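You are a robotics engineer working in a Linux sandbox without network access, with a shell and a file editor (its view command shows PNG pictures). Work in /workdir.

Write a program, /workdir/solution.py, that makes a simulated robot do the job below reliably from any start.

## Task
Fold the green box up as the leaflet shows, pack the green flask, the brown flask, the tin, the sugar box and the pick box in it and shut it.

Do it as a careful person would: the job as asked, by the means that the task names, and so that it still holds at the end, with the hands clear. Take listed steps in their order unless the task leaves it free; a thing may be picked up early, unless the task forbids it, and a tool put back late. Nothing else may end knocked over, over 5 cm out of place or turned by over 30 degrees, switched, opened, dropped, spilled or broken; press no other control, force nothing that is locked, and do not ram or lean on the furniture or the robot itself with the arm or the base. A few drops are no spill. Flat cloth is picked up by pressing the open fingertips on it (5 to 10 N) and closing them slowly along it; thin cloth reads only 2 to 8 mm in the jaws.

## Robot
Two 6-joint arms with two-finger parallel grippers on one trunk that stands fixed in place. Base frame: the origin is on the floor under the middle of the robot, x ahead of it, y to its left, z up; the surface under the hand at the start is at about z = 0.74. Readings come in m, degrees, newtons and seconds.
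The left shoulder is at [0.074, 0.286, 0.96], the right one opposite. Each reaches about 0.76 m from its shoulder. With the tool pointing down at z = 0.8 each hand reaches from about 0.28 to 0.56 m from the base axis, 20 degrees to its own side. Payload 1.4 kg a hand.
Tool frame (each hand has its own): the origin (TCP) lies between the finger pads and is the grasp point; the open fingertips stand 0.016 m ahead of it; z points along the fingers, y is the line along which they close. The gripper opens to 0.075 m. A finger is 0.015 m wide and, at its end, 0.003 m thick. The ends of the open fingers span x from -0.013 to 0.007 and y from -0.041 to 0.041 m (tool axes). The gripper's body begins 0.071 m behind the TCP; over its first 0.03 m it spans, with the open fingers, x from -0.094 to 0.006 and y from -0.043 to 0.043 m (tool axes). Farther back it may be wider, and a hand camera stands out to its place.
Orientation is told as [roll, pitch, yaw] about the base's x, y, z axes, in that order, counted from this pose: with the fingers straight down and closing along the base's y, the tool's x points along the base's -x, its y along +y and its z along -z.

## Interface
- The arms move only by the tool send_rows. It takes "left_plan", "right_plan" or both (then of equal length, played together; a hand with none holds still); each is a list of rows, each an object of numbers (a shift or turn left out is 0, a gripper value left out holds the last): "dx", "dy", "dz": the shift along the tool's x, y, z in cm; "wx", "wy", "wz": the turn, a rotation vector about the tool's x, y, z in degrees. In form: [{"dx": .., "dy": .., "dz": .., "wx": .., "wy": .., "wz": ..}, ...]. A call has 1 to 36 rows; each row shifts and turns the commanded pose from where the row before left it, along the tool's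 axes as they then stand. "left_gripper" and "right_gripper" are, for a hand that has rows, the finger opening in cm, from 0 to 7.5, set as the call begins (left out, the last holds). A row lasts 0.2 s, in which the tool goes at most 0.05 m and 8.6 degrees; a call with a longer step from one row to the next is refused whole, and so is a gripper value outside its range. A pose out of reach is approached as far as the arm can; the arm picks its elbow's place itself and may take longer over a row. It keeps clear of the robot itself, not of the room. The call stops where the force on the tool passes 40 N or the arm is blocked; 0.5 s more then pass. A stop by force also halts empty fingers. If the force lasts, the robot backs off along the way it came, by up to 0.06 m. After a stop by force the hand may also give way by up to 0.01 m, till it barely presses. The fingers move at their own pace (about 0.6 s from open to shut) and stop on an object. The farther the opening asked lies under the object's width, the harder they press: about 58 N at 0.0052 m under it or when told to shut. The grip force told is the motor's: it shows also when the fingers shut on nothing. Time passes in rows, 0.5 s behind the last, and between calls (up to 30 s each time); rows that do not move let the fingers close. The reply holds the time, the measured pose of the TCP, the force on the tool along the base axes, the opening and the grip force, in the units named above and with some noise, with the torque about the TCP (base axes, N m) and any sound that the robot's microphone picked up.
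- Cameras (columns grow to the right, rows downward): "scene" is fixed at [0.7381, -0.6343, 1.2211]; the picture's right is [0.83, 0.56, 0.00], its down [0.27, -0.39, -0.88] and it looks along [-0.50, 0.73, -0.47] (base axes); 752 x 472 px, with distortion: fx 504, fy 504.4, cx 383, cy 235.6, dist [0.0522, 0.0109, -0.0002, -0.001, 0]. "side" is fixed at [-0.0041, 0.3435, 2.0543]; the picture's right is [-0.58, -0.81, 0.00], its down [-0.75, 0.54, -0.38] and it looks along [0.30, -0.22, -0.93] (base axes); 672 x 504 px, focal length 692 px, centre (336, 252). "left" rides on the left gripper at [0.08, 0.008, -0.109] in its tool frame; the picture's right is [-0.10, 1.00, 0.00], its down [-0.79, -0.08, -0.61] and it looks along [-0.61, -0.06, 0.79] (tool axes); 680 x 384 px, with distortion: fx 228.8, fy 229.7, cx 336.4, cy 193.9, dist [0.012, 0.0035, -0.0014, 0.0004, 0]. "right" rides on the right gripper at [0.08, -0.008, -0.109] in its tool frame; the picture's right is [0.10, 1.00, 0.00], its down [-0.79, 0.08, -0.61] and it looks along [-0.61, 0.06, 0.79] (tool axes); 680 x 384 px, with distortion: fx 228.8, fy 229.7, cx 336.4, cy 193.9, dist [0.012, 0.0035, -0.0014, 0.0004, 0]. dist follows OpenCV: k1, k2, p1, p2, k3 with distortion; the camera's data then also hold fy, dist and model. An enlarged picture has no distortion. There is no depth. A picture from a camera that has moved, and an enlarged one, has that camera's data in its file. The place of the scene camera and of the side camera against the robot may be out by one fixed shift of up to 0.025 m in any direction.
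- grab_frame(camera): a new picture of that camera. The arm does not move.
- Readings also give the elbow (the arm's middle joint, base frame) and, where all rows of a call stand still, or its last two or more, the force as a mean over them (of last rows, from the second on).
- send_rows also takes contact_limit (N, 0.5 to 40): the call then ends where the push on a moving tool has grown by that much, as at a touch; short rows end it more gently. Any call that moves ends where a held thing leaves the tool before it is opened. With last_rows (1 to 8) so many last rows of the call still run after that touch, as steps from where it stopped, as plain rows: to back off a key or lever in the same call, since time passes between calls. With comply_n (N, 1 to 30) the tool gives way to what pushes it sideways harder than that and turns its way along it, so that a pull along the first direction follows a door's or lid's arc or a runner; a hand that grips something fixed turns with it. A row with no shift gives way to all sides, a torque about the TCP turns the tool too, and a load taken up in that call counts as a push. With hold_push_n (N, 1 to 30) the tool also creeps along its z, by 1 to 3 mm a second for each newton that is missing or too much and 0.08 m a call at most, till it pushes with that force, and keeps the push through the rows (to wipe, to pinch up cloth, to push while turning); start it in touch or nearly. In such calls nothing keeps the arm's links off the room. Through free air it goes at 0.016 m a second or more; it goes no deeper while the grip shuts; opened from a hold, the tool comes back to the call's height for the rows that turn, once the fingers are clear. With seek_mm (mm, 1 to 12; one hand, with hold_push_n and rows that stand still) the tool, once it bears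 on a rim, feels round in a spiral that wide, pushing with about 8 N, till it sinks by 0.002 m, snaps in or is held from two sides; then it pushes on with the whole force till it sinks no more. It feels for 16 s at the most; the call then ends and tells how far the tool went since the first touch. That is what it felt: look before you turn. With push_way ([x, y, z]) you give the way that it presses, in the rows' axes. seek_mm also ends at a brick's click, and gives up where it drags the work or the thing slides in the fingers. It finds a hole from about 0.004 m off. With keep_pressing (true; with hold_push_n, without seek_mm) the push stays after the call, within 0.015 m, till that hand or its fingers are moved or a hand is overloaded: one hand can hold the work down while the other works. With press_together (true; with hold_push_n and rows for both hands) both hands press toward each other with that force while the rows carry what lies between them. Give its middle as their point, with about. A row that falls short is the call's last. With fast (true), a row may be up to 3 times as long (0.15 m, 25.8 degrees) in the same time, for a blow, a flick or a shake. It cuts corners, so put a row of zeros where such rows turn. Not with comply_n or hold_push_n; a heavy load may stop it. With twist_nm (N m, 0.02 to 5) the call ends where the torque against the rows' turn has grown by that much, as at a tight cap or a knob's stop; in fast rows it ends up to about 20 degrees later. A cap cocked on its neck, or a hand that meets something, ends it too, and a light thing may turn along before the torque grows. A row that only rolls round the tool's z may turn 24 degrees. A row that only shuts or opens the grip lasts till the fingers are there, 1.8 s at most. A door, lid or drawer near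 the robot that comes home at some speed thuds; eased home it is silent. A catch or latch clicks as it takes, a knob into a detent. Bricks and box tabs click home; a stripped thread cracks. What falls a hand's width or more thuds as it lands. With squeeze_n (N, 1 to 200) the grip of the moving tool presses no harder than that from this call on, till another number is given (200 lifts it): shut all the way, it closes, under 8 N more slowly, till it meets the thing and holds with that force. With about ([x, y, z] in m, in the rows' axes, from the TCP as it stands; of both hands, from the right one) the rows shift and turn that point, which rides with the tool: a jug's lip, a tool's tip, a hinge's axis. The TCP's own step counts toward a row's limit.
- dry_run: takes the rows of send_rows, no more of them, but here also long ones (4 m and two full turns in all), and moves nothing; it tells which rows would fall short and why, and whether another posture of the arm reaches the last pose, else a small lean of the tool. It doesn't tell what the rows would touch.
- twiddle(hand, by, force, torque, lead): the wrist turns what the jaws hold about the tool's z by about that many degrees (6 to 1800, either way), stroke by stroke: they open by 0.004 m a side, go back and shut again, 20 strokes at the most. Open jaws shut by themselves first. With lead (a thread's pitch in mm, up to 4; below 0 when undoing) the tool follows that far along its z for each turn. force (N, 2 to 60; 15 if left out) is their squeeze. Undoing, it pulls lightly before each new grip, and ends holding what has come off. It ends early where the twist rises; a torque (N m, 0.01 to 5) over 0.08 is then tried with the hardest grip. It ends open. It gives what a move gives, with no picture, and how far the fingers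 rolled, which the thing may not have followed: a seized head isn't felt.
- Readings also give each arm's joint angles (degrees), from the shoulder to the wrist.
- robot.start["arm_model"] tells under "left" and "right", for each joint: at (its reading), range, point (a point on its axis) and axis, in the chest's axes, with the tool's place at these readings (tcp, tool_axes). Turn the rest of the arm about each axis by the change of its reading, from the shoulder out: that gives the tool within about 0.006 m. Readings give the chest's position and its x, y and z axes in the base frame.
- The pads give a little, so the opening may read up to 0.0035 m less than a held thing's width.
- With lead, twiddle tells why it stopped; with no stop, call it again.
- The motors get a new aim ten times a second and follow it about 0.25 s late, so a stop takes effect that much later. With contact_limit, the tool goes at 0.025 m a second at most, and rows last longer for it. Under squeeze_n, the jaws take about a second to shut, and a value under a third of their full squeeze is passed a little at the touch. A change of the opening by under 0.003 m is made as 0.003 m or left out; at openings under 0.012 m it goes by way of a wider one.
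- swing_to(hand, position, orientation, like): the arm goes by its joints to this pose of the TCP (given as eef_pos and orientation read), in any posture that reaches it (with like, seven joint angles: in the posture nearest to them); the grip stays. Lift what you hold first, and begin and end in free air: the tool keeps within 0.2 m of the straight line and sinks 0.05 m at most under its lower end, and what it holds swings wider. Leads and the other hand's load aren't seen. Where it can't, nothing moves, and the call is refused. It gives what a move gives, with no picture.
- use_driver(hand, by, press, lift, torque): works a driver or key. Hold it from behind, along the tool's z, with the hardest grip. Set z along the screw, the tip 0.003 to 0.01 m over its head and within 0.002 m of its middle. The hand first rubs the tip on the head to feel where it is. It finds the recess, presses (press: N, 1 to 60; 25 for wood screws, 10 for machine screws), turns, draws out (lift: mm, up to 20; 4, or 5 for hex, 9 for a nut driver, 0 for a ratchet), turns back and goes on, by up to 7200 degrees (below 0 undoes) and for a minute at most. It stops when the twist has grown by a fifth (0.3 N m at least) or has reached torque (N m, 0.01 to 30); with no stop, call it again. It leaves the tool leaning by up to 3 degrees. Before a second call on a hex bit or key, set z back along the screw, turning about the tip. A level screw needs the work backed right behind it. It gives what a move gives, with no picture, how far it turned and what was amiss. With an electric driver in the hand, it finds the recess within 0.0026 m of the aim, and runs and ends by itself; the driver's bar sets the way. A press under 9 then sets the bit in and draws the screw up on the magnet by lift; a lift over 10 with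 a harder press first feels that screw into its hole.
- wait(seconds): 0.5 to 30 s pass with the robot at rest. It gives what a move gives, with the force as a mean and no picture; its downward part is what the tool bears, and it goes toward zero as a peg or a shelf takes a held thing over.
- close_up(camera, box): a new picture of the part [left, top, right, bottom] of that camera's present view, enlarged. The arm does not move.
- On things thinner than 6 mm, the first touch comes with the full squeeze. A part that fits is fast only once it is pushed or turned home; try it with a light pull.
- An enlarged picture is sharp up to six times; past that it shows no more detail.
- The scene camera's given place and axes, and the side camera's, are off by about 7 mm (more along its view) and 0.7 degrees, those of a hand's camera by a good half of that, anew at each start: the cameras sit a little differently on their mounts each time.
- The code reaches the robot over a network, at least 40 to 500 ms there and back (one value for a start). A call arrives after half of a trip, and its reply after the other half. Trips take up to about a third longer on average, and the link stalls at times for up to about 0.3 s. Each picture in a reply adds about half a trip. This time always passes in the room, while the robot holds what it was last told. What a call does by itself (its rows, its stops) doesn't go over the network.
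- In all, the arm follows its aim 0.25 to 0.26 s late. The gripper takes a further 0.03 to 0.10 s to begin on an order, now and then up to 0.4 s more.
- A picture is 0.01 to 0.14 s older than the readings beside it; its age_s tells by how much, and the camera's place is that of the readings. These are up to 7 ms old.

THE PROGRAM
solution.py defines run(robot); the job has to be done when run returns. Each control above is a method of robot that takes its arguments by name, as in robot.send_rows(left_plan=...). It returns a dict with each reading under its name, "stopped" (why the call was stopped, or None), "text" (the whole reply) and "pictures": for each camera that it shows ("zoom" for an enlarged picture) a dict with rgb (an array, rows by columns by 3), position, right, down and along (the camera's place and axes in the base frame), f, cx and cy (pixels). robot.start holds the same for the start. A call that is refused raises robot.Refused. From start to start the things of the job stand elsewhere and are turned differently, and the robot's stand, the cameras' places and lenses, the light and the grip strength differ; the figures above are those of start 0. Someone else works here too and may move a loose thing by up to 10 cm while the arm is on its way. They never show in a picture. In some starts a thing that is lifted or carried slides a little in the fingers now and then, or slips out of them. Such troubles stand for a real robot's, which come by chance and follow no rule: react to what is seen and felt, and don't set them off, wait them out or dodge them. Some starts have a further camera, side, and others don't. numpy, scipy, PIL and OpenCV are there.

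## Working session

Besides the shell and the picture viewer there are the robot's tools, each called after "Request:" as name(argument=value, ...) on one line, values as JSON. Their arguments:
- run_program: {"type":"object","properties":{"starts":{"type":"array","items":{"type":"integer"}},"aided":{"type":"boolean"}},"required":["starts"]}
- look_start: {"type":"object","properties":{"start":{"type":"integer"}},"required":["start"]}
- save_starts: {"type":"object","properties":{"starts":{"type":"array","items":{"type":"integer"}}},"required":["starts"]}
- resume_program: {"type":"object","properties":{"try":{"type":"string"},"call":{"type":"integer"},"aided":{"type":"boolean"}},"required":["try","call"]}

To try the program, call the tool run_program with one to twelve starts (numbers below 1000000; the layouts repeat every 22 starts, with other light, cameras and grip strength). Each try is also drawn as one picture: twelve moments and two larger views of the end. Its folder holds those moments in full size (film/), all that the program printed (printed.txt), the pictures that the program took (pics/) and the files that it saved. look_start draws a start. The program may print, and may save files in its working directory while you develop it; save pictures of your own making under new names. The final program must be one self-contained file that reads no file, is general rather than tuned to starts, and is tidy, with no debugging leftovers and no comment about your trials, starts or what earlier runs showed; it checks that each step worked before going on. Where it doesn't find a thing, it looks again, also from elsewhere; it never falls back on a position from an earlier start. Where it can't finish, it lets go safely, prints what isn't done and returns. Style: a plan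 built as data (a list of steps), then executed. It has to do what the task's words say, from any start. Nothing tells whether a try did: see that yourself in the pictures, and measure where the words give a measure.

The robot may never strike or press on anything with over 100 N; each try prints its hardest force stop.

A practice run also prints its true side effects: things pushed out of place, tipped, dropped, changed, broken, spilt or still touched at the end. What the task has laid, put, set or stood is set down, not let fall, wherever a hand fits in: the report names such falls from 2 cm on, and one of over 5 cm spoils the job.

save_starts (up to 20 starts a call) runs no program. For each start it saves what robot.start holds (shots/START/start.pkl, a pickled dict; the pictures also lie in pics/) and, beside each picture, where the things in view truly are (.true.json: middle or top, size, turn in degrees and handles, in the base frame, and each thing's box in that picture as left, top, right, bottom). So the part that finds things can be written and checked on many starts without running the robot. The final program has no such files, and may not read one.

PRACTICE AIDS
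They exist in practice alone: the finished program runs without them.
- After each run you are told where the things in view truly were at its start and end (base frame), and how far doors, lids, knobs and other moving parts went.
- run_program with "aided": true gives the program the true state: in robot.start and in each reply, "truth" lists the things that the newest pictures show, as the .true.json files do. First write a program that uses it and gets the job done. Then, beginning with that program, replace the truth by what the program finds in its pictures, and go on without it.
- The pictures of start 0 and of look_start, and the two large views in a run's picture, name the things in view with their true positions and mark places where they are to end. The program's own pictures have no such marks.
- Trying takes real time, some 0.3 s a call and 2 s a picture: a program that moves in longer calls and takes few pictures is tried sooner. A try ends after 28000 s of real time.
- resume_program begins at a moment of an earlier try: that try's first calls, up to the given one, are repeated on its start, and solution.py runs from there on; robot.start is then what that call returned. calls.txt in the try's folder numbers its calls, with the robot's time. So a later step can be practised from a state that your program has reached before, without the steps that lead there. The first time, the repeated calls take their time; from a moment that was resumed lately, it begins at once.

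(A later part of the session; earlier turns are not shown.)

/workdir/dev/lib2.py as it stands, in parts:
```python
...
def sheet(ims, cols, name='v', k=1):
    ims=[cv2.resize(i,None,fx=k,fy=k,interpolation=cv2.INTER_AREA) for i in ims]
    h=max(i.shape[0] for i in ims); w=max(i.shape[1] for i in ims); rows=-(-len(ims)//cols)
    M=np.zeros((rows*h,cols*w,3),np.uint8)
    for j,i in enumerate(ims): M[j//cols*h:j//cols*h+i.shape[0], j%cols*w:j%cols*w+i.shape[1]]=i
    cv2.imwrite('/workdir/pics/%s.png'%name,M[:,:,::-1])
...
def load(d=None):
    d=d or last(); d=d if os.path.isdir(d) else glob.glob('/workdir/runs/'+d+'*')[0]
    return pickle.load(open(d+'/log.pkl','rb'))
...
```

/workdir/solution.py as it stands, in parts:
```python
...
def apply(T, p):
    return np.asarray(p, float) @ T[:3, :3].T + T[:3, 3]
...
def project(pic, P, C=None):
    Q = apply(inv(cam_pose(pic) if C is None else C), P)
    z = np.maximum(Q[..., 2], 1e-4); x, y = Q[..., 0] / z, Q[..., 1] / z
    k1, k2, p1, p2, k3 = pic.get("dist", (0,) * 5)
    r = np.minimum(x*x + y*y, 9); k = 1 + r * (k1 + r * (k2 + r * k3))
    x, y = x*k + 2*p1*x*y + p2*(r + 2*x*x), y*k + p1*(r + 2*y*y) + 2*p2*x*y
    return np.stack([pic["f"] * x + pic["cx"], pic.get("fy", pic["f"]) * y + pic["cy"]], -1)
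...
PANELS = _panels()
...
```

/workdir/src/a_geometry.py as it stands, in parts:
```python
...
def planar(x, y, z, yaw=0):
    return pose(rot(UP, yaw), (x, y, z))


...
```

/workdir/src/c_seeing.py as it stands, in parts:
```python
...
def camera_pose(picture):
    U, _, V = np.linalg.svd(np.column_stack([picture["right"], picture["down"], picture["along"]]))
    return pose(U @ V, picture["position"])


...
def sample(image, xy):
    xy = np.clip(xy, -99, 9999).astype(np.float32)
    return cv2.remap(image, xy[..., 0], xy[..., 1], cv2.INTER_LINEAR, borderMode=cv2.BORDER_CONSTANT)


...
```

```bash
cd /workdir && for f in dev/exp.py dev/mock.py dev/lib.py dev/lib2.py dev/mk.sh dev/e3.py dev/e4.py dev/e5.py dev/t1.py dev/v.py; do echo "#### $f"; cat $f; done
```

```text
#### dev/exp.py
def true_name(n): return n[10:].replace("left", "far").replace("right", "near").replace("lid wing", "wing").replace("lid flap", "flap").replace(" side", "").replace("wall top", "top").replace(" wall", "")
class Rig(Job):
    calls0 = 0; off = None
    def mark(s, name):
        d = {k: v for k, v in s.__dict__.items() if k not in ("robot", "log", "r")}; d["arm"] = {h: a.__dict__ for h, a in s.arm.items()}; d["calls"] = s.calls0 + len(s.log)
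        pickle.dump(d, open("ck_%s.pkl" % name, "wb")); print("ck", name, d["calls"])
    def restore(s, path):
        d = pickle.load(open("/workdir/runs/" + path, "rb"))
        for h, a in d.pop("arm").items(): s.arm[h].__dict__.update(a)
        s.__dict__.update(d); s.calls0 = d["calls"]
        s.force = {h: np.r_[f, TIP][:6] for h, f in s.force.items()}; s.lead = {h: np.clip(f, -1, 1) for h, f in s.lead.items()}
        if "left_eef_pos" not in s.r: s.r = s.robot.wait(seconds=.5); s.calls0 += 1
    def zoom(s, P, size, tag="v", cam="scene"):
        p = s.fixed[cam]; H, W = p["rgb"].shape[:2]; P = apply(s.B, P)
        c = project(p, P); k = size * p["f"] / np.linalg.norm(P - p["position"]) / 2
        b = [max(0, c[0] - k * W / H), max(0, c[1] - k), min(W, c[0] + k * W / H), min(H, c[1] + k)]
        return s.take(s.robot.close_up(camera=cam, box=[int(v) for v in b]), tag)["pictures"]["zoom"]
    def truth(s):
        T = (s.log[-1] if s.log else s.r).get("truth", []); b = [t for t in T if t["name"] == "green box"]
        return (pose(rot(UP, b[0]["yaw"] + 180), (*b[0]["centre"][:2], .7414)) if b else None), {true_name(t["name"]): t["now"] for t in T if "now" in t}, (b[0] if b else None)
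    def peek(s):
        B, a, _ = s.truth(); s.last_truth = a
        if B is not None: s.B = s.off @ B
        s.angles.update(a)
    quiet = ()
    def thing(s, name):
        for l in s.log[::-1] + [s.robot.start]:
            for t in l.get("truth", []):
                if t["name"] == name: return s.off @ pose(rot(UP, t["yaw"]), (*t["centre"][:2], t["foot_top_z"][0]))
    def show(s, h, tag="", only=None):
        if any(tag.startswith(q) for q in s.quiet): return
        T = inv(s.B) @ s.now(h); G = inv(s.B) @ s.goal(h); B, a, b = s.truth(); r = lambda v, k=1000: " ".join("%.0f" % (x * k) for x in v)
        box = "" if B is None or s.off is None else "box %s %.0f t%d" % (r((inv(s.B) @ s.off @ B)[:2, 3]), rotvec((inv(s.B) @ s.off @ B)[:3, :3])[2], b["tilt"])
        print(tag, "tip", r(apply(T, s.force[h][3:])), "err", r(apply(T, s.force[h][3:]) - apply(G, s.force[h][3:])), "F", " ".join("%.1f" % x for x in s.felt(h)), "w%.0f" % (s.width(h) * 1000), box, "|", ", ".join("%s=%.0f" % (k, v) for k, v in sorted(a.items()) if (k in only if only else abs(v) > 2)), *[l for l in s.r.get("text", "").splitlines() if "sound" in l.lower() or "click" in l.lower()])
    def save(s): pickle.dump(s.log, open("log.pkl", "wb"))
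def guarded(f):
    def run(robot):
        import traceback
        g = Rig(robot)
        try: f(g)
        except Exception as e: print("FAILED", repr(e), [(t.name, t.lineno) for t in traceback.extract_tb(e.__traceback__)][1:4])
        g.save()
    return run
#### dev/mock.py
"""Ideal robot, to catch crashes and reach problems: mock.py RUN_DIR [log index] ; env A="far=20,..." sets the truth angles, BOX=x,y"""
import sys, os, runpy
exec(open('/workdir/dev/lib.py').read())
if sys.argv[1].startswith('shots'): L=[pickle.load(open(sys.argv[1]+'/start.pkl','rb'))]
else: L=load(sys.argv[1])
k=int(sys.argv[2]) if len(sys.argv)>2 else len(L)
NAMES=["right side","left side","front wall","wall top","inner wall","back wall","lid","lid flap"]+[s+p for s in("left ","right ") for p in("front ear","back ear","lid wing")]
class R:
    class Refused(Exception): pass
    def __init__(s):
        s.start=dict(L[min(k,len(L))-1]); s.cmd={h:read_pose(s.start,h) for h in HANDS}; s.r=dict(s.start); s.n=0; s.rows=0
        s.pics={**pickle.load(open('/workdir/shots/0/start.pkl','rb'))['pictures'],**{c:p for l in L[:k] for c,p in l['pictures'].items()}}
        T={t['name']:dict(t) for l in L[:k] for t in l.get('truth',[])}
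        T.setdefault('green box',dict(name='green box',centre=[.371,.251,.741],yaw=-179,tilt=0))
        for n in NAMES:
            T.setdefault('green box '+n,dict(name='green box '+n,now=0))
            if T['green box '+n]['now']<5: T['green box '+n]['now']=float(os.environ.get('A',0)) if 'side' in n or 'wing' in n or 'flap' in n else 0
        s.start['truth']=list(T.values()); T={k:dict(v) for k,v in T.items()}
        if os.environ.get('BOX'): T['green box']['centre']=[*eval(os.environ['BOX']),.741]; T['green box']['yaw']=180
        s.r['truth']=[]
    def put(s,h): s.r[h+'_eef_pos']=list(s.cmd[h][:3,3]); s.r[h+'_orientation']=list(Rot.from_matrix(s.cmd[h][:3,:3]@DOWN).as_euler('xyz',degrees=True))
    def send_rows(s,**a):
        s.n+=1; s.rows+=len(a.get('left_plan') or a['right_plan'])
        for h in HANDS:
            for r in a.get(h+'_plan',[]):
                d=[r.get(x,0) for x in('dx','dy','dz','wx','wy','wz')]
                assert np.linalg.norm(d[:3])<=5 and np.linalg.norm(d[3:])<=8.6,d
                s.cmd[h]=nudge(s.cmd[h],np.r_[np.array(d[:3])/100,np.radians(d[3:])])
            s.put(h)
            if h+'_gripper' in a: s.r[h+'_gripper_width']=a[h+'_gripper']/100
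        return dict(s.r,pictures={},stopped=None,text='')
    def dry_run(s,**a): return dict(text="")
    def wait(s,seconds): return dict(s.r,pictures={},stopped=None)
    def grab_frame(s,camera):
        p=dict(s.pics.get(camera) or next(iter(s.pics.values()))); p['rgb']=p['rgb']*0; p.pop('green',0)
        return dict(pictures={camera:p},stopped=None,truth=s.r['truth'])
    def close_up(s,camera,box): return dict(pictures={'zoom':next(iter(s.pics.values()))},stopped=None,truth=s.r['truth'])
os.makedirs('/tmp/mock',exist_ok=True); os.chdir('/tmp/mock')
import io, contextlib
buf=io.StringIO(); r=R(); t0=time.time()
try:
    with contextlib.redirect_stdout(buf): runpy.run_path('/workdir/solution.py')['run'](r)
finally:
    print('mock calls',r.n,'rows',r.rows,'cpu %.0f'%(time.time()-t0),'| last:',buf.getvalue().splitlines()[-1:])
#### dev/lib.py
import os, sys
for f in ('kin','model','core'): exec(open('/workdir/dev/%s.py'%f).read())
def sheet(ims, cols, name, k=1):
    ims=[cv2.resize(i,None,fx=k,fy=k,interpolation=cv2.INTER_AREA) for i in ims]
    h=max(i.shape[0] for i in ims); w=max(i.shape[1] for i in ims); rows=-(-len(ims)//cols)
    M=np.zeros((rows*h,cols*w,3),np.uint8)
    for j,i in enumerate(ims): M[j//cols*h:j//cols*h+i.shape[0], j%cols*w:j%cols*w+i.shape[1]]=i
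    cv2.imwrite('/workdir/pics/%s.png'%name,M[:,:,::-1])
def true_box(l):
    b=[t for t in l["truth"] if t["name"]=="green box"][0]
    return pose(rot([0,0,1], b["yaw"] + 180), (*b["centre"][:2], .7414))
def last(k=1):
    import glob
    return sorted(glob.glob('/workdir/runs/*'))[-k]
def load(d=None):
    L=pickle.load(open((d or last())+'/log.pkl','rb'))
    for i in range(1,len(L)):
        if 'left_eef_pos' not in L[i]: L[i]={**L[i-1],**L[i]}
    return L
#### dev/lib2.py
import os, sys, glob, pickle, time, json
for f in sorted(glob.glob('/workdir/src/[a-d]_*.py')): exec(compile(open(f).read(), f, 'exec'))
np.set_printoptions(precision=4, suppress=True, linewidth=170)
def sheet(ims, cols, name='v', k=1):
    ims=[cv2.resize(i,None,fx=k,fy=k,interpolation=cv2.INTER_AREA) for i in ims]
    h=max(i.shape[0] for i in ims); w=max(i.shape[1] for i in ims); rows=-(-len(ims)//cols)
    M=np.zeros((rows*h,cols*w,3),np.uint8)
    for j,i in enumerate(ims): M[j//cols*h:j//cols*h+i.shape[0], j%cols*w:j%cols*w+i.shape[1]]=i
    cv2.imwrite('/workdir/pics/%s.png'%name,M[:,:,::-1])
def last(k=1): return sorted(glob.glob('/workdir/runs/*'))[-k]
def load(d=None):
    d=d or last(); d=d if os.path.isdir(d) else glob.glob('/workdir/runs/'+d+'*')[0]
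    return pickle.load(open(d+'/log.pkl','rb'))
def true_name(n): return n[10:].replace("left", "far").replace("right", "near").replace("lid wing", "wing").replace("lid flap", "flap").replace(" side", "").replace("wall top", "top").replace(" wall", "")
def truth(l):
    T=l.get("truth",[]); b=[t for t in T if t["name"]=="green box"]
    return (planar(*b[0]["centre"][:2],.7414,b[0]["yaw"]+180) if b else None), {true_name(t["name"]):t["now"] for t in T if "now" in t}
def draw(s, C, B, angles, reach=3):
    im=(s.picture['rgb']*(.6+.4*s.open[...,None])).astype(np.uint8)
    i,P,slope,off,clear=s.edges(C,frames(B,angles),reach)
    for (x,y),o,c in zip(project(s.picture,C,P),off,clear): cv2.circle(im,(int(round(x)),int(round(y))),1,(255,255,0) if c>.3 and abs(o)<1.3 else (255,0,255),-1)
    return im
#### dev/mk.sh
#!/bin/bash
cd /workdir; cat dev/kin.py dev/model.py dev/core.py dev/hands.py dev/job.py dev/exp.py "$@" > solution.py
#### dev/e3.py
@guarded
def run(g):
    g.quiet = ("hover", "press", "off", "sweep", "close")
    g.find(); g.off = g.B @ inv(g.truth()[0])
    g.calibrate("left", [(-.06, .05, .12, 0, 0, 15), (0, -.05, .1, 60, 0, 10)])
    g.drag(pose(p=(.395, .36, g.B[2, 3]))); g.picture("scene"); g.peek(); print("B", g.B[:3, 3], rotvec(g.B[:3, :3]))
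    g.calibrate("left", [(-.06, .05, .12, 0, 0, 15), (.1, -.02, .1, 85, 0, 10), (-.1, -.05, .1, 85, 0, 10), (.0, -.1, .1, -75, 20, 10), (0.1, -.2, .1, 0, -25, 35)])
    g.park("left")
    g.calibrate("right", [(-.08, -.3, .14, 0, 0, 25), (-.03, -.25, .1, 70, 0, 30), (0, -.2, .1, -70, 15, 35), (0, -.15, .1, 0, -20, 45)])
    g.mark("flat")
    for name, at, hatt, firm in (("near", (0, -.19), (180, -21, -21), (12, 20, 28)), ("far", (-.03, -.19), (330, -7, -14), (24,))):
        g.hold("right", at, hatt); g.picture("scene"); g.peek()
        g.pinch("left", name, -.02, (270, 0, 0)); g.picture("left"); g.peek()
        g.sweep("left", name, -.02, (270, 0, 0), (100, 138), height=.03, extra=1, firm=firm); g.park("left")
    g.picture("scene"); g.peek(); g.mark("sides")
#### dev/e4.py
@guarded
def run(g):
    g.restore("048_start0/ck_sides.pkl"); h = "left"; g.quiet = ("hover", "press", "off", "slid", "held", "dwelt", "sweep 60", "sweep 100", "sweep 45", "sweep 70", "rolled", "fork", "turned")
    N = ["front", "top", "inner", "far", "far front ear", "near", "near front ear"]
    g.hold("right", (-.02, -.26), (180, -10, -15)); g.picture("side"); g.peek()
    g.pinch(h, "inner", -.025, (180, 0, 0), length=.0502, behind=.002, peak=45); g.picture("left"); g.peek(); assert g.angles["inner"] > 9 or "mock" in __import__("os").getcwd(); inner = g.angles["inner"]; g.park(h); g.mark("inner0")
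    for name in ("far front ear", "near front ear", "near back ear", "far back ear"):
        g.picture("side"); g.peek(); g.turn_ear(h, name)
    g.park(h); g.picture("side"); g.peek(); g.show(h); g.angles.update(top=0, inner=inner); g.mark("ears")
    g.sweep(h, "inner", -.025, (180, 0, 0), (60, 100, 140), length=.0502, height=.03, only=N[:3], dwell=6); g.mark("inner"); g.peek(); assert g.angles["top"] < 45
    g.angles.update(front=0); g.pinch(h, "front", -.025, (180, 0, 0), length=.0616, slide=.02, height=.07, behind=.004); g.peek(); g.mark("front0")
    g.sweep(h, "front", -.02, (180, 0, 0), (45, 70, 85), length=.0616, height=.03, only=N, stay=True, clear=.015); g.mark("front")
    g.roll_in(h); g.mark("squeezed"); g.zoom((0, .05, .03), .2)
    g.go([Way(None), Way(shifted(g.goal("left"), .08 * UP))], grips={"left": .03}, squeeze_n=200); g.show("left", "open"); g.park("left"); g.park("right"); g.picture("side"); g.show("left"); g.mark("tray"); g.zoom((0, .0, .03), .3); g.picture("left", "v")
#### dev/e5.py
@guarded
def run(g):
    g.restore("057_start0/ck_packed.pkl"); g.quiet = ("grip", "down", "behind")
    g.picture("side"); g.peek(); g.raise_lid(pose(p=(.39, .28, g.B[2, 3]))); g.park("left"); g.park("right"); g.picture("side"); g.peek(); g.show("left"); g.mark("raised")
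    g.angles.setdefault("back", 43); g.shut_lid()
#### dev/t1.py
exec(open('/workdir/dev/lib2.py').read())
ims=[]
REL={"green flask":(0,-.069),"brown flask":(.001,-.145),"tin":(-.046,.066),"sugar box":(.044,.067),"pick box":(0,0)}
for s in (0,2,5,9,10,12,14,16,17,19,13,6):
    S=pickle.load(open('shots/%d/start.pkl'%s,'rb')); p=S['pictures']['right']; T={}
    for f in glob.glob('shots/%d/pics/*.true.json'%s):
        for t in json.load(open(f))['things']: T[t['name']]=t
    si=Sight(p,camera_pose(p),[(read_pose(S,'right'),.075)]); t0=time.time(); im=p['rgb'].copy(); out=[]
    for n,g in GOODS.items():
        X,sc=find_good(si,n,T['pick box']['centre'],.2)
        out.append('%.2f/%d/%4.0f'%(sc,X[2,3]>.745,(yaw_of(X)-T[n]['yaw']+180)%360-180))
        P=apply(X,np.array([(1,0,0),(1,1,0),(-1,1,0),(-1,-1,0),(1,-1,0),(1,0,0),(0,0,0)])*[g.length/2,g.width/2,0]+[0,0,g.height])
        cv2.polylines(im,[np.round(project(p,si.C,P)).astype(np.int32)],False,(0,255,255) if sc>.35 else (255,0,255),1)
    print(s,*out,'%.1fs'%(time.time()-t0)); c=project(p,si.C,np.array(T['pick box']['centre'])); x=int(np.clip(c[0]-150,0,380)); ims.append(im[:240,x:x+300])
sheet(ims,4,k=1.25)
L=load('057')
for l in L:
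    if l['tag'].startswith('hover'):
        h=list(l['pictures'])[0]; n=l['tag'][6:]; si=Sight(l['pictures'][h],l['T'][h]@l['mount'][h],[(l['T'][h],l[h+'_gripper_width'])]); X,sc=find_good(si,n,l['T'][h][:3,3],.12)
        G=inv(X)@l['goal'][h]; print(h,n,'%.2f'%sc,X[2,3],np.round(apply(G,TIP)[:2]*1000,1),'%.1f'%((yaw_of(G@pose(DOWN))+90)%180-90))
#### dev/v.py
exec(open('/workdir/dev/lib.py').read())
tag=sys.argv[1] if len(sys.argv)>1 else 'v'; cols=int(sys.argv[2]) if len(sys.argv)>2 else 3; k=float(sys.argv[3]) if len(sys.argv)>3 else .6
L=load(sys.argv[4] if len(sys.argv)>4 else None); ims=[]
for l in L:
    if l['tag'].startswith(tag):
        for p in l['pictures'].values():
            im=(255*(p['rgb']/255.)**.75).astype(np.uint8); cv2.putText(im,l['tag'],(5,25),0,.8,(255,255,0),2); ims.append(im)
sheet(ims,cols,'v',k)
```

```bash
cd /workdir && sed -n 30,45p dev/job.py; ls runs | tail -12; ls runs/053_start0; cat runs/053_start0/printed.txt | head -60
```

```text
        if n > 60 and n > .55 * total: self.arm[h].learn(self.q(h), C2)
        if n < .55 * total: print("cal", h, n, total, np.round((C2 @ inv(self.arm[h].mount()) - C @ inv(self.arm[h].mount()))[:3, 3] * 1000))
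    def find(self):
        P = self.robot.start["pictures"]; self.fixed = {c: P[c] for c in ("scene", "side") if c in P}
        flat = frames(np.eye(4), {})
        X = {c: fit_camera(P[c], flat, find_blank(P[c], cam_pose(P[c]))[0], reaches=(6, 4, 3))[0] for c in ("left", "scene")}
        B = level(cam_pose(P["scene"]) @ inv(X["scene"])); tip = (B @ X["left"] @ inv(cam_mount("left")))[:3, 3]
        B[:2, 3] += (read_pose(self.r, "left")[:3, 3] - tip)[:2]; self.B = B
        self.arm["left"].learn(self.q("left"), B @ X["left"])
    def calibrate(self, h, views):
        for u, v, z, spin, lean, tilt in views:
            self.go(**{h: Way(lean_pose(h, apply(self.B, (u, v, z)), tilt, spin, lean), free=True, rest=1)}); self.see_flat(h)
    def drag(self, to, press=20):
        G = tip_pose(attitude(180), (0, -.05, .0014)); down = -press * UP
        pull = down + press * .5 * unit((to @ G - self.B @ G)[:3, 3])
        self.go(self.over("left", shifted(self.B @ G, .01 * UP)) + [Way(self.B @ G, speed=.03), Way(None, down, rest=1)], grips={"left": .075})
047_start0
048_start0
049_start0
050_start0
051_start0
052_start0
053_start0
054_start0
055_start0
056_start0
057_start0
058_start0
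calls.txt
ck_sq15.pkl
ck_sq30.pkl
ck_tray.pkl
film
film.png
log.pkl
pics
printed.txt
solution.py
27 tip -21 58 29 err -1 2 -1 F 0.1 -0.1 -3.1 w27 box 0 1 0 t0 | far=90, front=88, inner=50, near=90, top=97
deep tip -20 57 3 err -0 1 0 F 0.0 -0.2 -3.2 w27 box 0 1 0 t0 | far=90, front=89, inner=64, near=90, top=96
20 tip -19 67 3 err 1 4 0 F 0.1 -0.5 -1.2 w20 box 2 -0 -1 t0 | far=88, front=89, inner=104, near=88, top=71
sq15 tip -21 79 3 err -1 0 0 F 0.1 -0.1 -1.3 w13 box 2 -0 -1 t0 | far=88, front=90, inner=105, near=88, top=70
ck sq15 158
roll8 tip -21 73 5 err -1 -1 0 F 0.3 -0.0 0.5 w14 box 2 -0 -1 t0 | far=88, front=90, inner=105, near=88, top=70
sq30 tip -21 78 4 err -1 -1 0 F 0.2 -0.1 -0.2 w13 box 2 -0 -1 t0 | far=88, front=90, inner=106, near=88, top=70
roll0 tip -19 75 4 err 1 1 1 F -0.1 -0.1 -0.2 w9 box 2 -0 -1 t0 | far=88, front=90, inner=109, near=88, top=71
ipper_force: 44.6
right_joint angles: [45.3, 57.7, 0.0, 72.1, 32.8, 83.1, 43.4]
right_elbow: [0.2311, -0.127, 1.101]
left joints allow a turn about the tool's z of: [90.0, -150.0]
chest position: [-0.0003, -0.0001, 0.9601]
chest axes: [[1.0, 0.0, 0.0002], [0.0, 1.0, 0.0001], [-0.0002, -0.0001, 1.0]]
ck sq30 161
open tip -15 81 82 err 5 2 -1 F -0.5 -0.3 0.3 w30 box 2 -0 -1 t0 | far front ear=90, front=90, inner=98, near=89, near front ear=90, top=81 heard: click, click
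 tip -101 97 179 err -1 -1 0 F -0.0 -0.2 0.1 w30 box 1 -0 -1 t0 | far=89, far front ear=90, front=90, inner=98, near=89, near back ear=80, near front ear=90, top=81
ck tray 166
```

View /workdir/start0/pics/000_scene.png

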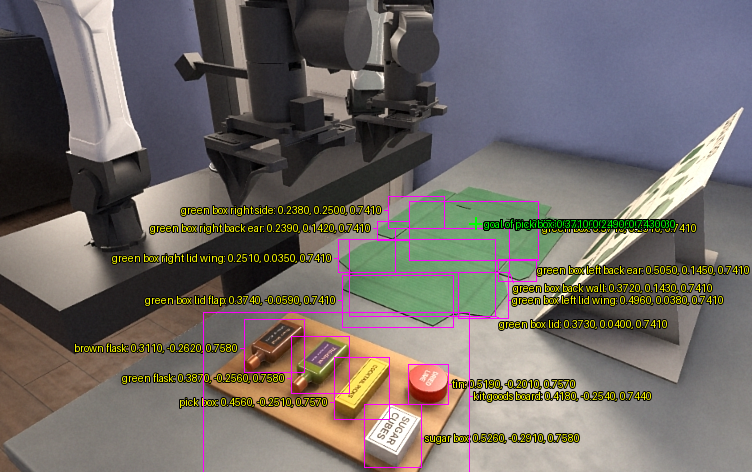

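```bash
cd /workdir && for r in 033 034 036 053 055 056 057; do echo "#### $r"; d=$(ls -d runs/${r}*); awk '/^@guarded/{p=1} p' $d/solution.py | cut -c1-420; done
```

```text
#### 033
@guarded
def run(g):
    g.restore("029_start0/ck_ears.pkl")
    g.quiet = ("hover", "slid", "press")
    N = ["front", "top", "inner"]
    g.pinch("left", "top", -.025, (180, 0, 0), length=.0572, push=2, squeeze=10.5); g.picture("side"); g.peek(); g.show("left", "pinched", N)
    g.angles["inner"] += g.angles["top"]; g.angles["top"] = 0; assert g.angles["inner"] > 6
    g.sweep("left", "inner", -.025, (180, 0, 0), (60, 100, 140), length=.0502, height=.03, only=N); g.park("left"); g.picture("side"); g.peek(); g.show("left", "swept", N)
    g.mark("inner"); g.zoom((0, .1, .02), .25)
    g.pinch("left", "front", -.025, (180, 0, 0), length=.0612, push=2, squeeze=10.5); g.picture("side"); g.peek(); g.show("left", "pinched", N)
    g.mark("front0"); assert g.angles["front"] > 5
    g.sweep("left", "front", -.02, (180, 0, 0), (45, 70, 92), length=.058, height=.03, only=N + ["far", "far front ear"], stay=True, clear=.015)
    g.mark("front"); g.zoom((0, .08, .03), .2)
#### 034
@guarded
def run(g):
    g.restore("033_start0/ck_inner.pkl"); g.angles["top"] = 72
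    g.quiet = ("hover", "press")
    N = ["front", "top", "inner"]
    g.pinch("left", "front", -.025, (180, 0, 0), length=.058, push=2, squeeze=11, slide=.032); g.picture("side"); g.peek(); g.show("left", "pinched", N)
    g.mark("front0"); assert g.angles["front"] > 5
    g.sweep("left", "front", -.02, (180, 0, 0), (45, 70, 92), length=.056, height=.03, only=N + ["far", "far front ear"], stay=True, clear=.015)
    g.mark("front"); g.zoom((0, .08, .03), .2)
    g.roll_in("left"); g.zoom((0, .08, .03), .2)
    g.go(grips={"left": 0}, squeeze_n=25); g.show("left", "squeezed", N); g.mark("squeezed")
    g.go([Way(None), Way(shifted(g.goal("left"), .08 * UP))], grips={"left": .03}, squeeze_n=200); g.show("left", "open"); g.park("left"); g.picture("side"); g.show("left"); g.zoom((0, .08, .03), .2); g.picture("left", "v")
#### 036
@guarded
def run(g):
    g.restore("034_start0/ck_front.pkl")
    N = ["front", "top", "inner"]
    g.zoom((0, .08, .03), .2)
    g.roll_in("left"); g.zoom((0, .08, .03), .2)
    g.go(grips={"left": 0}, squeeze_n=25); g.show("left", "squeezed", N); g.mark("squeezed")
    g.go([Way(None), Way(shifted(g.goal("left"), .08 * UP))], grips={"left": .03}, squeeze_n=200); g.show("left", "open"); g.park("left"); g.picture("side"); g.show("left"); g.mark("tray"); g.zoom((0, .08, .03), .2); g.picture("left", "v")
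#### 053
@guarded
def run(g):
    g.restore("036_start0/ck_squeezed.pkl"); h = "left"
    N = ["front", "top", "inner", "far", "far front ear", "near", "near front ear"]
    R = g.B[:3, :3] @ attitude(180); u = g.B[:3, 0]
    def at(w, z, down=0, roll=0): return Way(tip_pose(rot(u, -roll) @ R, apply(g.B, (-.02, .0832, z)), w / 2), -UP * down, .04, at=(0, -w / 2, TIP[2]))
    g.go(at(.027, .03, 3), grips={h: .027}, squeeze_n=200); g.show(h, "27", N)
    g.go(at(.027, .003, 4)); g.show(h, "deep", N)
    g.go(at(.02, .003, 0), grips={h: .02}); g.show(h, "20", N)
    g.go(at(.009, .003), grips={h: 0}, squeeze_n=15); g.go(Way(None, rest=2)); g.show(h, "sq15", N); g.mark("sq15")
    g.go(at(.009, .003, roll=8)); g.show(h, "roll8", N)
    g.go(Way(None, rest=3), grips={h: 0}, squeeze_n=30); g.show(h, "sq30", N)
    g.go(at(.009, .003)); g.show(h, "roll0", N); print(g.r["text"][-300:]); g.mark("sq30"); g.zoom((0, .05, .03), .2)
    g.go([Way(None), Way(shifted(g.goal("left"), .08 * UP))], grips={"left": .03}, squeeze_n=200); g.show("left", "open"); g.park("left"); g.park("right"); g.picture("side"); g.show("left"); g.mark("tray"); g.zoom((0, .0, .03), .3); g.picture("left", "v")
#### 055
@guarded
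def run(g):
    g.restore("054_start0/ck_wing1.pkl"); g.quiet = ("hover", "press", "off", "slid", "held", "sweep 100", "dwelt")
    def look(cam, *names):
        keep = dict(g.angles); g.picture(cam); g.peek()
        for n in names: g.angles[n] = max(g.angles[n], 10)
    look("scene"); g.park("left"); g.hold("right", (-.07, -.31), (330, -10, -15))
    g.sweep("left", "far wing", -.215, (270, 0, 0), (100, 160), height=.07, need=6); g.park("left"); g.hold("right", (.07, -.31), (225, -15, -25)); look("side")
    g.pinch("left", "near wing", -.215, (255, 0, 0), lag=-5); look("left", "near wing")
    g.sweep("left", "near wing", -.215, (255, 0, 0), (100, 160), height=.03, need=6); g.park("right"); look("scene"); g.mark("wing2")
    g.pinch("left", "flap", -.02, (180, 0, 0), lag=-5, push=4.5); look("scene", "flap")
    g.hold("left", (0, .0), (180, 0, 5)); look("scene", "flap"); g.mark("pinched")
    g.sweep("right", "flap", -.02, (180, -15, -10), (100, 112), height=.08, need=5); g.park("right"); look("scene"); g.mark("flap")
    g.fold_back("left", pose(p=(.39, .33, g.B[2, 3]))); g.park("left"); look("scene"); g.show("left"); g.mark("back"); g.zoom((0, -.08, .08), .4)
#### 056
@guarded
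def run(g):
    g.restore("054_start0/ck_wing1.pkl"); g.quiet = ("hover", "off", "held", "sweep 100", "dwelt")
    def look(cam, *names):
        keep = dict(g.angles); g.picture(cam); g.peek()
        for n in names: g.angles[n] = max(g.angles[n], 10)
    look("scene"); g.park("left"); g.hold("right", (-.07, -.31), (330, -10, -15))
    g.sweep("left", "far wing", -.215, (270, 0, 0), (100, 162), height=.07, need=6)
    for n in ("far back ear", "near back ear"): look("side"); g.press_ear("left", n)
    g.park("left"); g.hold("right", (.07, -.31), (225, -15, -25)); look("side"); g.mark("ears")
    g.pinch("left", "near wing", -.228, (255, 0, 0)); look("left", "near wing")
    g.sweep("left", "near wing", -.228, (255, 0, 0), (100, 162), height=.03, need=6); g.park("right"); look("scene"); g.mark("wing2")
    g.pinch("left", "flap", -.02, (180, 0, 0)); look("scene", "flap")
    g.hold("left", (0, .0), (180, 0, 5)); look("scene", "flap"); g.mark("pinched")
    g.sweep("right", "flap", -.02, (180, -15, -10), (100, 116), height=.08, need=5); g.park("right"); look("scene"); g.mark("flap")
    g.fold_back("left", pose(p=(.39, .33, g.B[2, 3]))); g.park("left"); look("scene"); g.show("left"); g.mark("back"); g.zoom((0, -.08, .08), .4)
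#### 057
@guarded
def run(g):
    g.restore("056_start0/ck_back.pkl"); g.quiet = ("grip", "down")
    g.picture("scene"); g.peek(); g.raise_lid(pose(p=(.39, .32, g.B[2, 3]))); g.park("left"); g.park("right"); g.picture("scene"); g.peek(); g.show("left"); g.mark("raised"); g.zoom((0, -.08, .08), .4)
    g.quiet = ()
    for name, (u, v, turn, shove) in PLACES.items():
        g.picture("scene"); X = g.thing(name); G = g.grasp_for("right", name, [X]); spin = np.degrees(np.arctan2(G[1, 0], G[0, 0]))
        Y = pose(rot(UP, 180 - spin), (.36, .045, TABLE))
        g.lift("right", name, X, G); g.lay("right", name, Y @ G, .08); g.park("right"); g.picture("scene"); Y2 = g.thing(name)
        print(name, "relay", (Y2[:3, 3] - Y[:3, 3]) * 1000); Y = Y2 if np.linalg.norm(Y2[:3, 3] - Y[:3, 3]) < .06 else Y
        G = tip_pose(attitude(spin), (GOODS[name].hold, 0, .006)); Z = g.B @ pose(rot(UP, 180 - spin + turn), (u, v, .0014))
        g.lift("left", name, Y, G, .23); g.lay("left", name, Z @ G, .23, .005, shove); g.go(g.over("left", PARK["left"], .12)[:3]); g.picture("side"); g.peek(); Z2 = inv(g.B) @ g.thing(name)
        print(name, "in box", Z2[:3, 3] * 1000, rotvec(Z2[:3, :3])[2])
    g.mark("packed"); g.picture("left", "v")
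```

```bash
cd /workdir && for r in 033 034 036 ; do echo "#### $r"; d=$(ls -d runs/${r}*); cut -c1-200 $d/printed.txt | head -30; done
```

```text
#### 033
close 10 tip -25 144 -3 err 0 -2 -4 F 0.8 -1.2 -24.9 w64 box 0 0 0 t0 | top=0
roll 6 tip -24 128 -3 err 1 -2 -5 F 0.4 -3.9 -23.9 w55 box 0 0 0 t0 | top=29
off tip -24 164 43 err 1 3 1 F -0.3 -0.9 0.7 w75 box 0 0 0 t0 | top=8
pinched tip -24 164 43 err 1 3 1 F -0.3 -0.9 0.7 w75 box 0 0 0 t0 | front=-0, inner=-0, top=8
sweep 60 tip -28 174 43 err -3 6 6 F 0.7 -5.0 -1.1 w75 box 0 0 0 t0 | front=8, inner=11, top=25
sweep 100 tip -26 145 48 err -1 9 11 F 0.5 -4.3 -4.4 w75 box 0 0 0 t0 | front=3, inner=14, top=64
sweep 140 tip -26 115 31 err -1 1 6 F 0.1 -3.1 -5.6 w75 box 0 0 0 t0 | front=-0, inner=13, top=112
dwelt tip -26 110 27 err -1 -4 2 F -0.2 -2.5 -3.6 w75 box 0 0 0 t0 | front=-0, inner=10, top=125
free tip -22 120 81 err 3 -1 3 F -0.4 0.2 -0.8 w75 box 0 0 0 t0 | front=1, inner=3, top=72
swept tip -98 97 180 err 2 -1 2 F -0.4 0.1 -1.3 w75 box 0 0 0 t0 | inner=3
ck inner 127
close 12 tip -19 131 -0 err 6 37 -1 F 1.6 -5.3 -24.5 w68 box 4 -7 -1 t0 | front=-0
roll 9 tip -14 96 5 err 11 19 4 F 0.2 -7.6 -22.5 w62 box 4 -7 -1 t0 | front=-0
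off tip -25 112 43 err 0 2 2 F -0.2 -0.6 -0.0 w75 box 4 -7 -1 t0 | front=0
pinched tip -30 119 43 err 0 2 2 F -0.2 -0.6 -0.0 w75 box 0 0 0 t0 | front=0, inner=3, top=47
ck front0 136
FAILED AssertionError() [('run', 567)]
#### 034
slid tip -27 100 7 err -2 -11 2 F -0.0 -0.2 0.2 w75 box 0 0 0 t0 | front=1
close 7 tip -23 90 -2 err 2 -3 -2 F 0.2 -1.1 -24.6 w64 box 0 0 0 t0 | front=1
roll 17 tip -22 76 -4 err 3 -1 -5 F 0.1 -3.3 -22.6 w50 box 0 0 0 t0 | front=44
off tip -24 110 43 err 1 2 1 F -0.2 -0.6 -0.8 w75 box 0 0 0 t0 | front=19
pinched tip -24 110 43 err 1 2 1 F -0.2 -0.6 -0.8 w75 box 0 0 0 t0 | front=19, inner=3, top=73
ck front0 134
sweep 45 tip -23 122 29 err -3 -1 2 F 0.4 -4.4 -0.3 w75 box 0 0 0 t1 | far front ear=79, front=37, inner=3, top=73
sweep 70 tip -23 109 46 err -3 7 6 F 0.8 -4.7 -1.4 w75 box 0 0 0 t3 | far front ear=80, front=54, inner=3, top=73
sweep 92 tip -23 85 50 err -3 3 6 F 0.5 -3.6 -3.6 w75 box 0 0 0 t2 | far front ear=99, front=85, inner=3, top=65
ck front 140
rolled tip -23 84 44 err -3 1 -0 F 1.2 -2.5 0.8 w75 box 0 0 0 t0 | front=87, inner=2, top=63
over tip -24 80 49 err -4 -3 5 F 0.9 -2.2 0.1 w38 box 0 0 0 t2 | front=91, inner=2, top=60
down tip -22 86 57 err -2 3 25 F 1.4 1.6 -15.6 w38 box 0 0 0 t0 | front=92, inner=21, top=64
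w28 tip -23 83 46 err -3 0 18 F 0.9 1.1 -11.9 w30 box 0 0 0 t0 | front=91, inner=24, top=86
FAILED Trouble('stopped in row 1 (left hand): the held thing left the tool; the commanded pose is now the measured one') [('run', 567), ('roll_in', 518), ('go', 374)]
#### 036
rolled tip -23 84 43 err -3 1 -1 F 1.2 -2.5 0.8 w75 box 0 0 0 t0 | front=87, inner=2, top=63
over tip -23 80 49 err -3 -3 5 F 0.7 -2.4 -0.3 w38 box 0 0 0 t2 | front=90, inner=2, top=60
down tip -23 85 57 err -3 2 25 F 1.4 1.5 -15.2 w38 box 0 0 0 t0 | front=92, inner=22, top=63
w28 tip -23 84 45 err -3 1 17 F 0.9 1.0 -11.4 w30 box 0 0 0 t0 | front=91, inner=25, top=86
w18 tip -23 86 41 err -3 3 19 F 1.0 0.8 -13.6 w17 box 0 0 0 t0 | front=90, inner=44, top=99
w11 tip -23 85 41 err -3 2 21 F 1.0 0.9 -14.1 w13 box 0 0 0 t0 | front=90, inner=60, top=98
squeezed tip -23 85 41 err -3 2 21 F 1.0 0.9 -14.1 w13 box 0 0 0 t0 | front=90, inner=60, top=98
ck squeezed 152
open tip -15 80 99 err 5 2 -1 F -0.7 -0.3 0.6 w30 box 0 2 0 t0 | far front ear=81, front=52, inner=31, near=83, near front ear=82, top=73
 tip -98 101 178 err 2 3 -0 F -0.2 -0.4 0.2 w30 box 0 2 0 t0 | inner=31, near back ear=80, near front ear=82, top=73
ck tray 155
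```

```bash
cd /workdir && awk '/def roll_in/{p=1} /def fold_back|^def true_name|^class Rig/{p=0} p' runs/036_start0/solution.py | cut -c1-330; cat > dev/t2.py <<'EOF'
exec(open('/workdir/dev/lib2.py').read())
ims=[]; rows=[]
for s in range(20):
    T={}
    for f in glob.glob('shots/%d/pics/*.true.json'%s):
        for t in json.load(open(f))['things']: T[t['name']]=t
    b=T['green box']; L=[t for n,t in T.items() if 'leaf' in n]
    S=pickle.load(open('shots/%d/start.pkl'%s,'rb'))
    print(s,np.round(b['centre'][:2],3),round((b['yaw'])%360-180), 'side' in S['pictures'], [(np.round(l['centre'][:2],3).tolist(),round(l['yaw'])) for l in L[:1]])
    if s in (7,19,1,10,4,5,8,13,15,3,11,17):
        p=S['pictures'].get('side',S['pictures']['scene']); X,Y=np.meshgrid(np.arange(.75,.15,-.002),np.arange(.65,-.15,-.002),indexing='ij')
        im=sample(p['rgb'],project(p,camera_pose(p),np.stack([X,Y,X*0+.74],-1))); im=np.ascontiguousarray(im)
        for pn in PANELS.values():
            P=apply(planar(.41,.36,0),pn.outline); cv2.polylines(im,[np.round(np.column_stack([(.65-P[:,1])/.002,(.75-P[:,0])/.002])).astype(np.int32)],True,(255,255,0),1)
        cv2.putText(im,str(s),(5,20),0,.7,(255,0,0),2); ims.append(im)
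sheet(ims,4,k=.8)
EOF
python dev/t2.py
```

```text
    def roll_in(self, h, along=-.02):
        """Holds the upright front wall with one finger and rolls the inner wall down with the other."""
        R = self.B[:3, :3] @ attitude(180); u, v = self.B[:3, 0], self.B[:3, 1]; N = ["front", "top", "inner"]
        def at(roll, w, z, push=0, down=0): return Way(tip_pose(rot(u, -roll) @ R, apply(self.B, (along, .0832, z)), w / 2), -v * push - UP * down, .04, at=(0, w / 2, TIP[2]))
        self.go(**{h: at(45, .075, .044, 3)}); self.show(h, "rolled", N)
        for w in (.062, .05, .038): self.go(**{h: at(45, w, .044, 3)}, grips={h: w})
        self.show(h, "over", N)
        self.go(**{h: [at(20, .038, .044, 2, 2), at(0, .038, .042, 1, 4), at(0, .038, .032, 0, 4)]}); self.show(h, "down", N)
        for w, z in ((.028, .028), (.018, .022), (.011, .02)): self.go(**{h: at(0, w, z, 0, 3)}, grips={h: w}); self.show(h, "w%d" % (w * 1000), N)
0 [0.371 0.251] 1 True []
1 [0.437 0.349] -9 True []
2 [0.402 0.261] 12 True []
3 [0.463 0.248] 3 True []
4 [0.366 0.305] -12 True []
5 [0.377 0.145] -6 True []
6 [0.463 0.338] -3 True []
7 [0.499 0.258] 10 True []
8 [0.434 0.259] 12 True []
9 [0.418 0.164] -10 True []
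10 [0.34  0.255] -3 True []
11 [0.406 0.259] 2 True []
12 [0.481 0.203] 10 True []
13 [0.485 0.259] -2 True []
14 [0.412 0.144] -6 True []
15 [0.43  0.241] 0 True []
16 [0.476 0.214] 7 True []
17 [0.424 0.205] -2 True []
18 [0.457 0.21 ] -8 True []
19 [0.464 0.143] -2 True []
```

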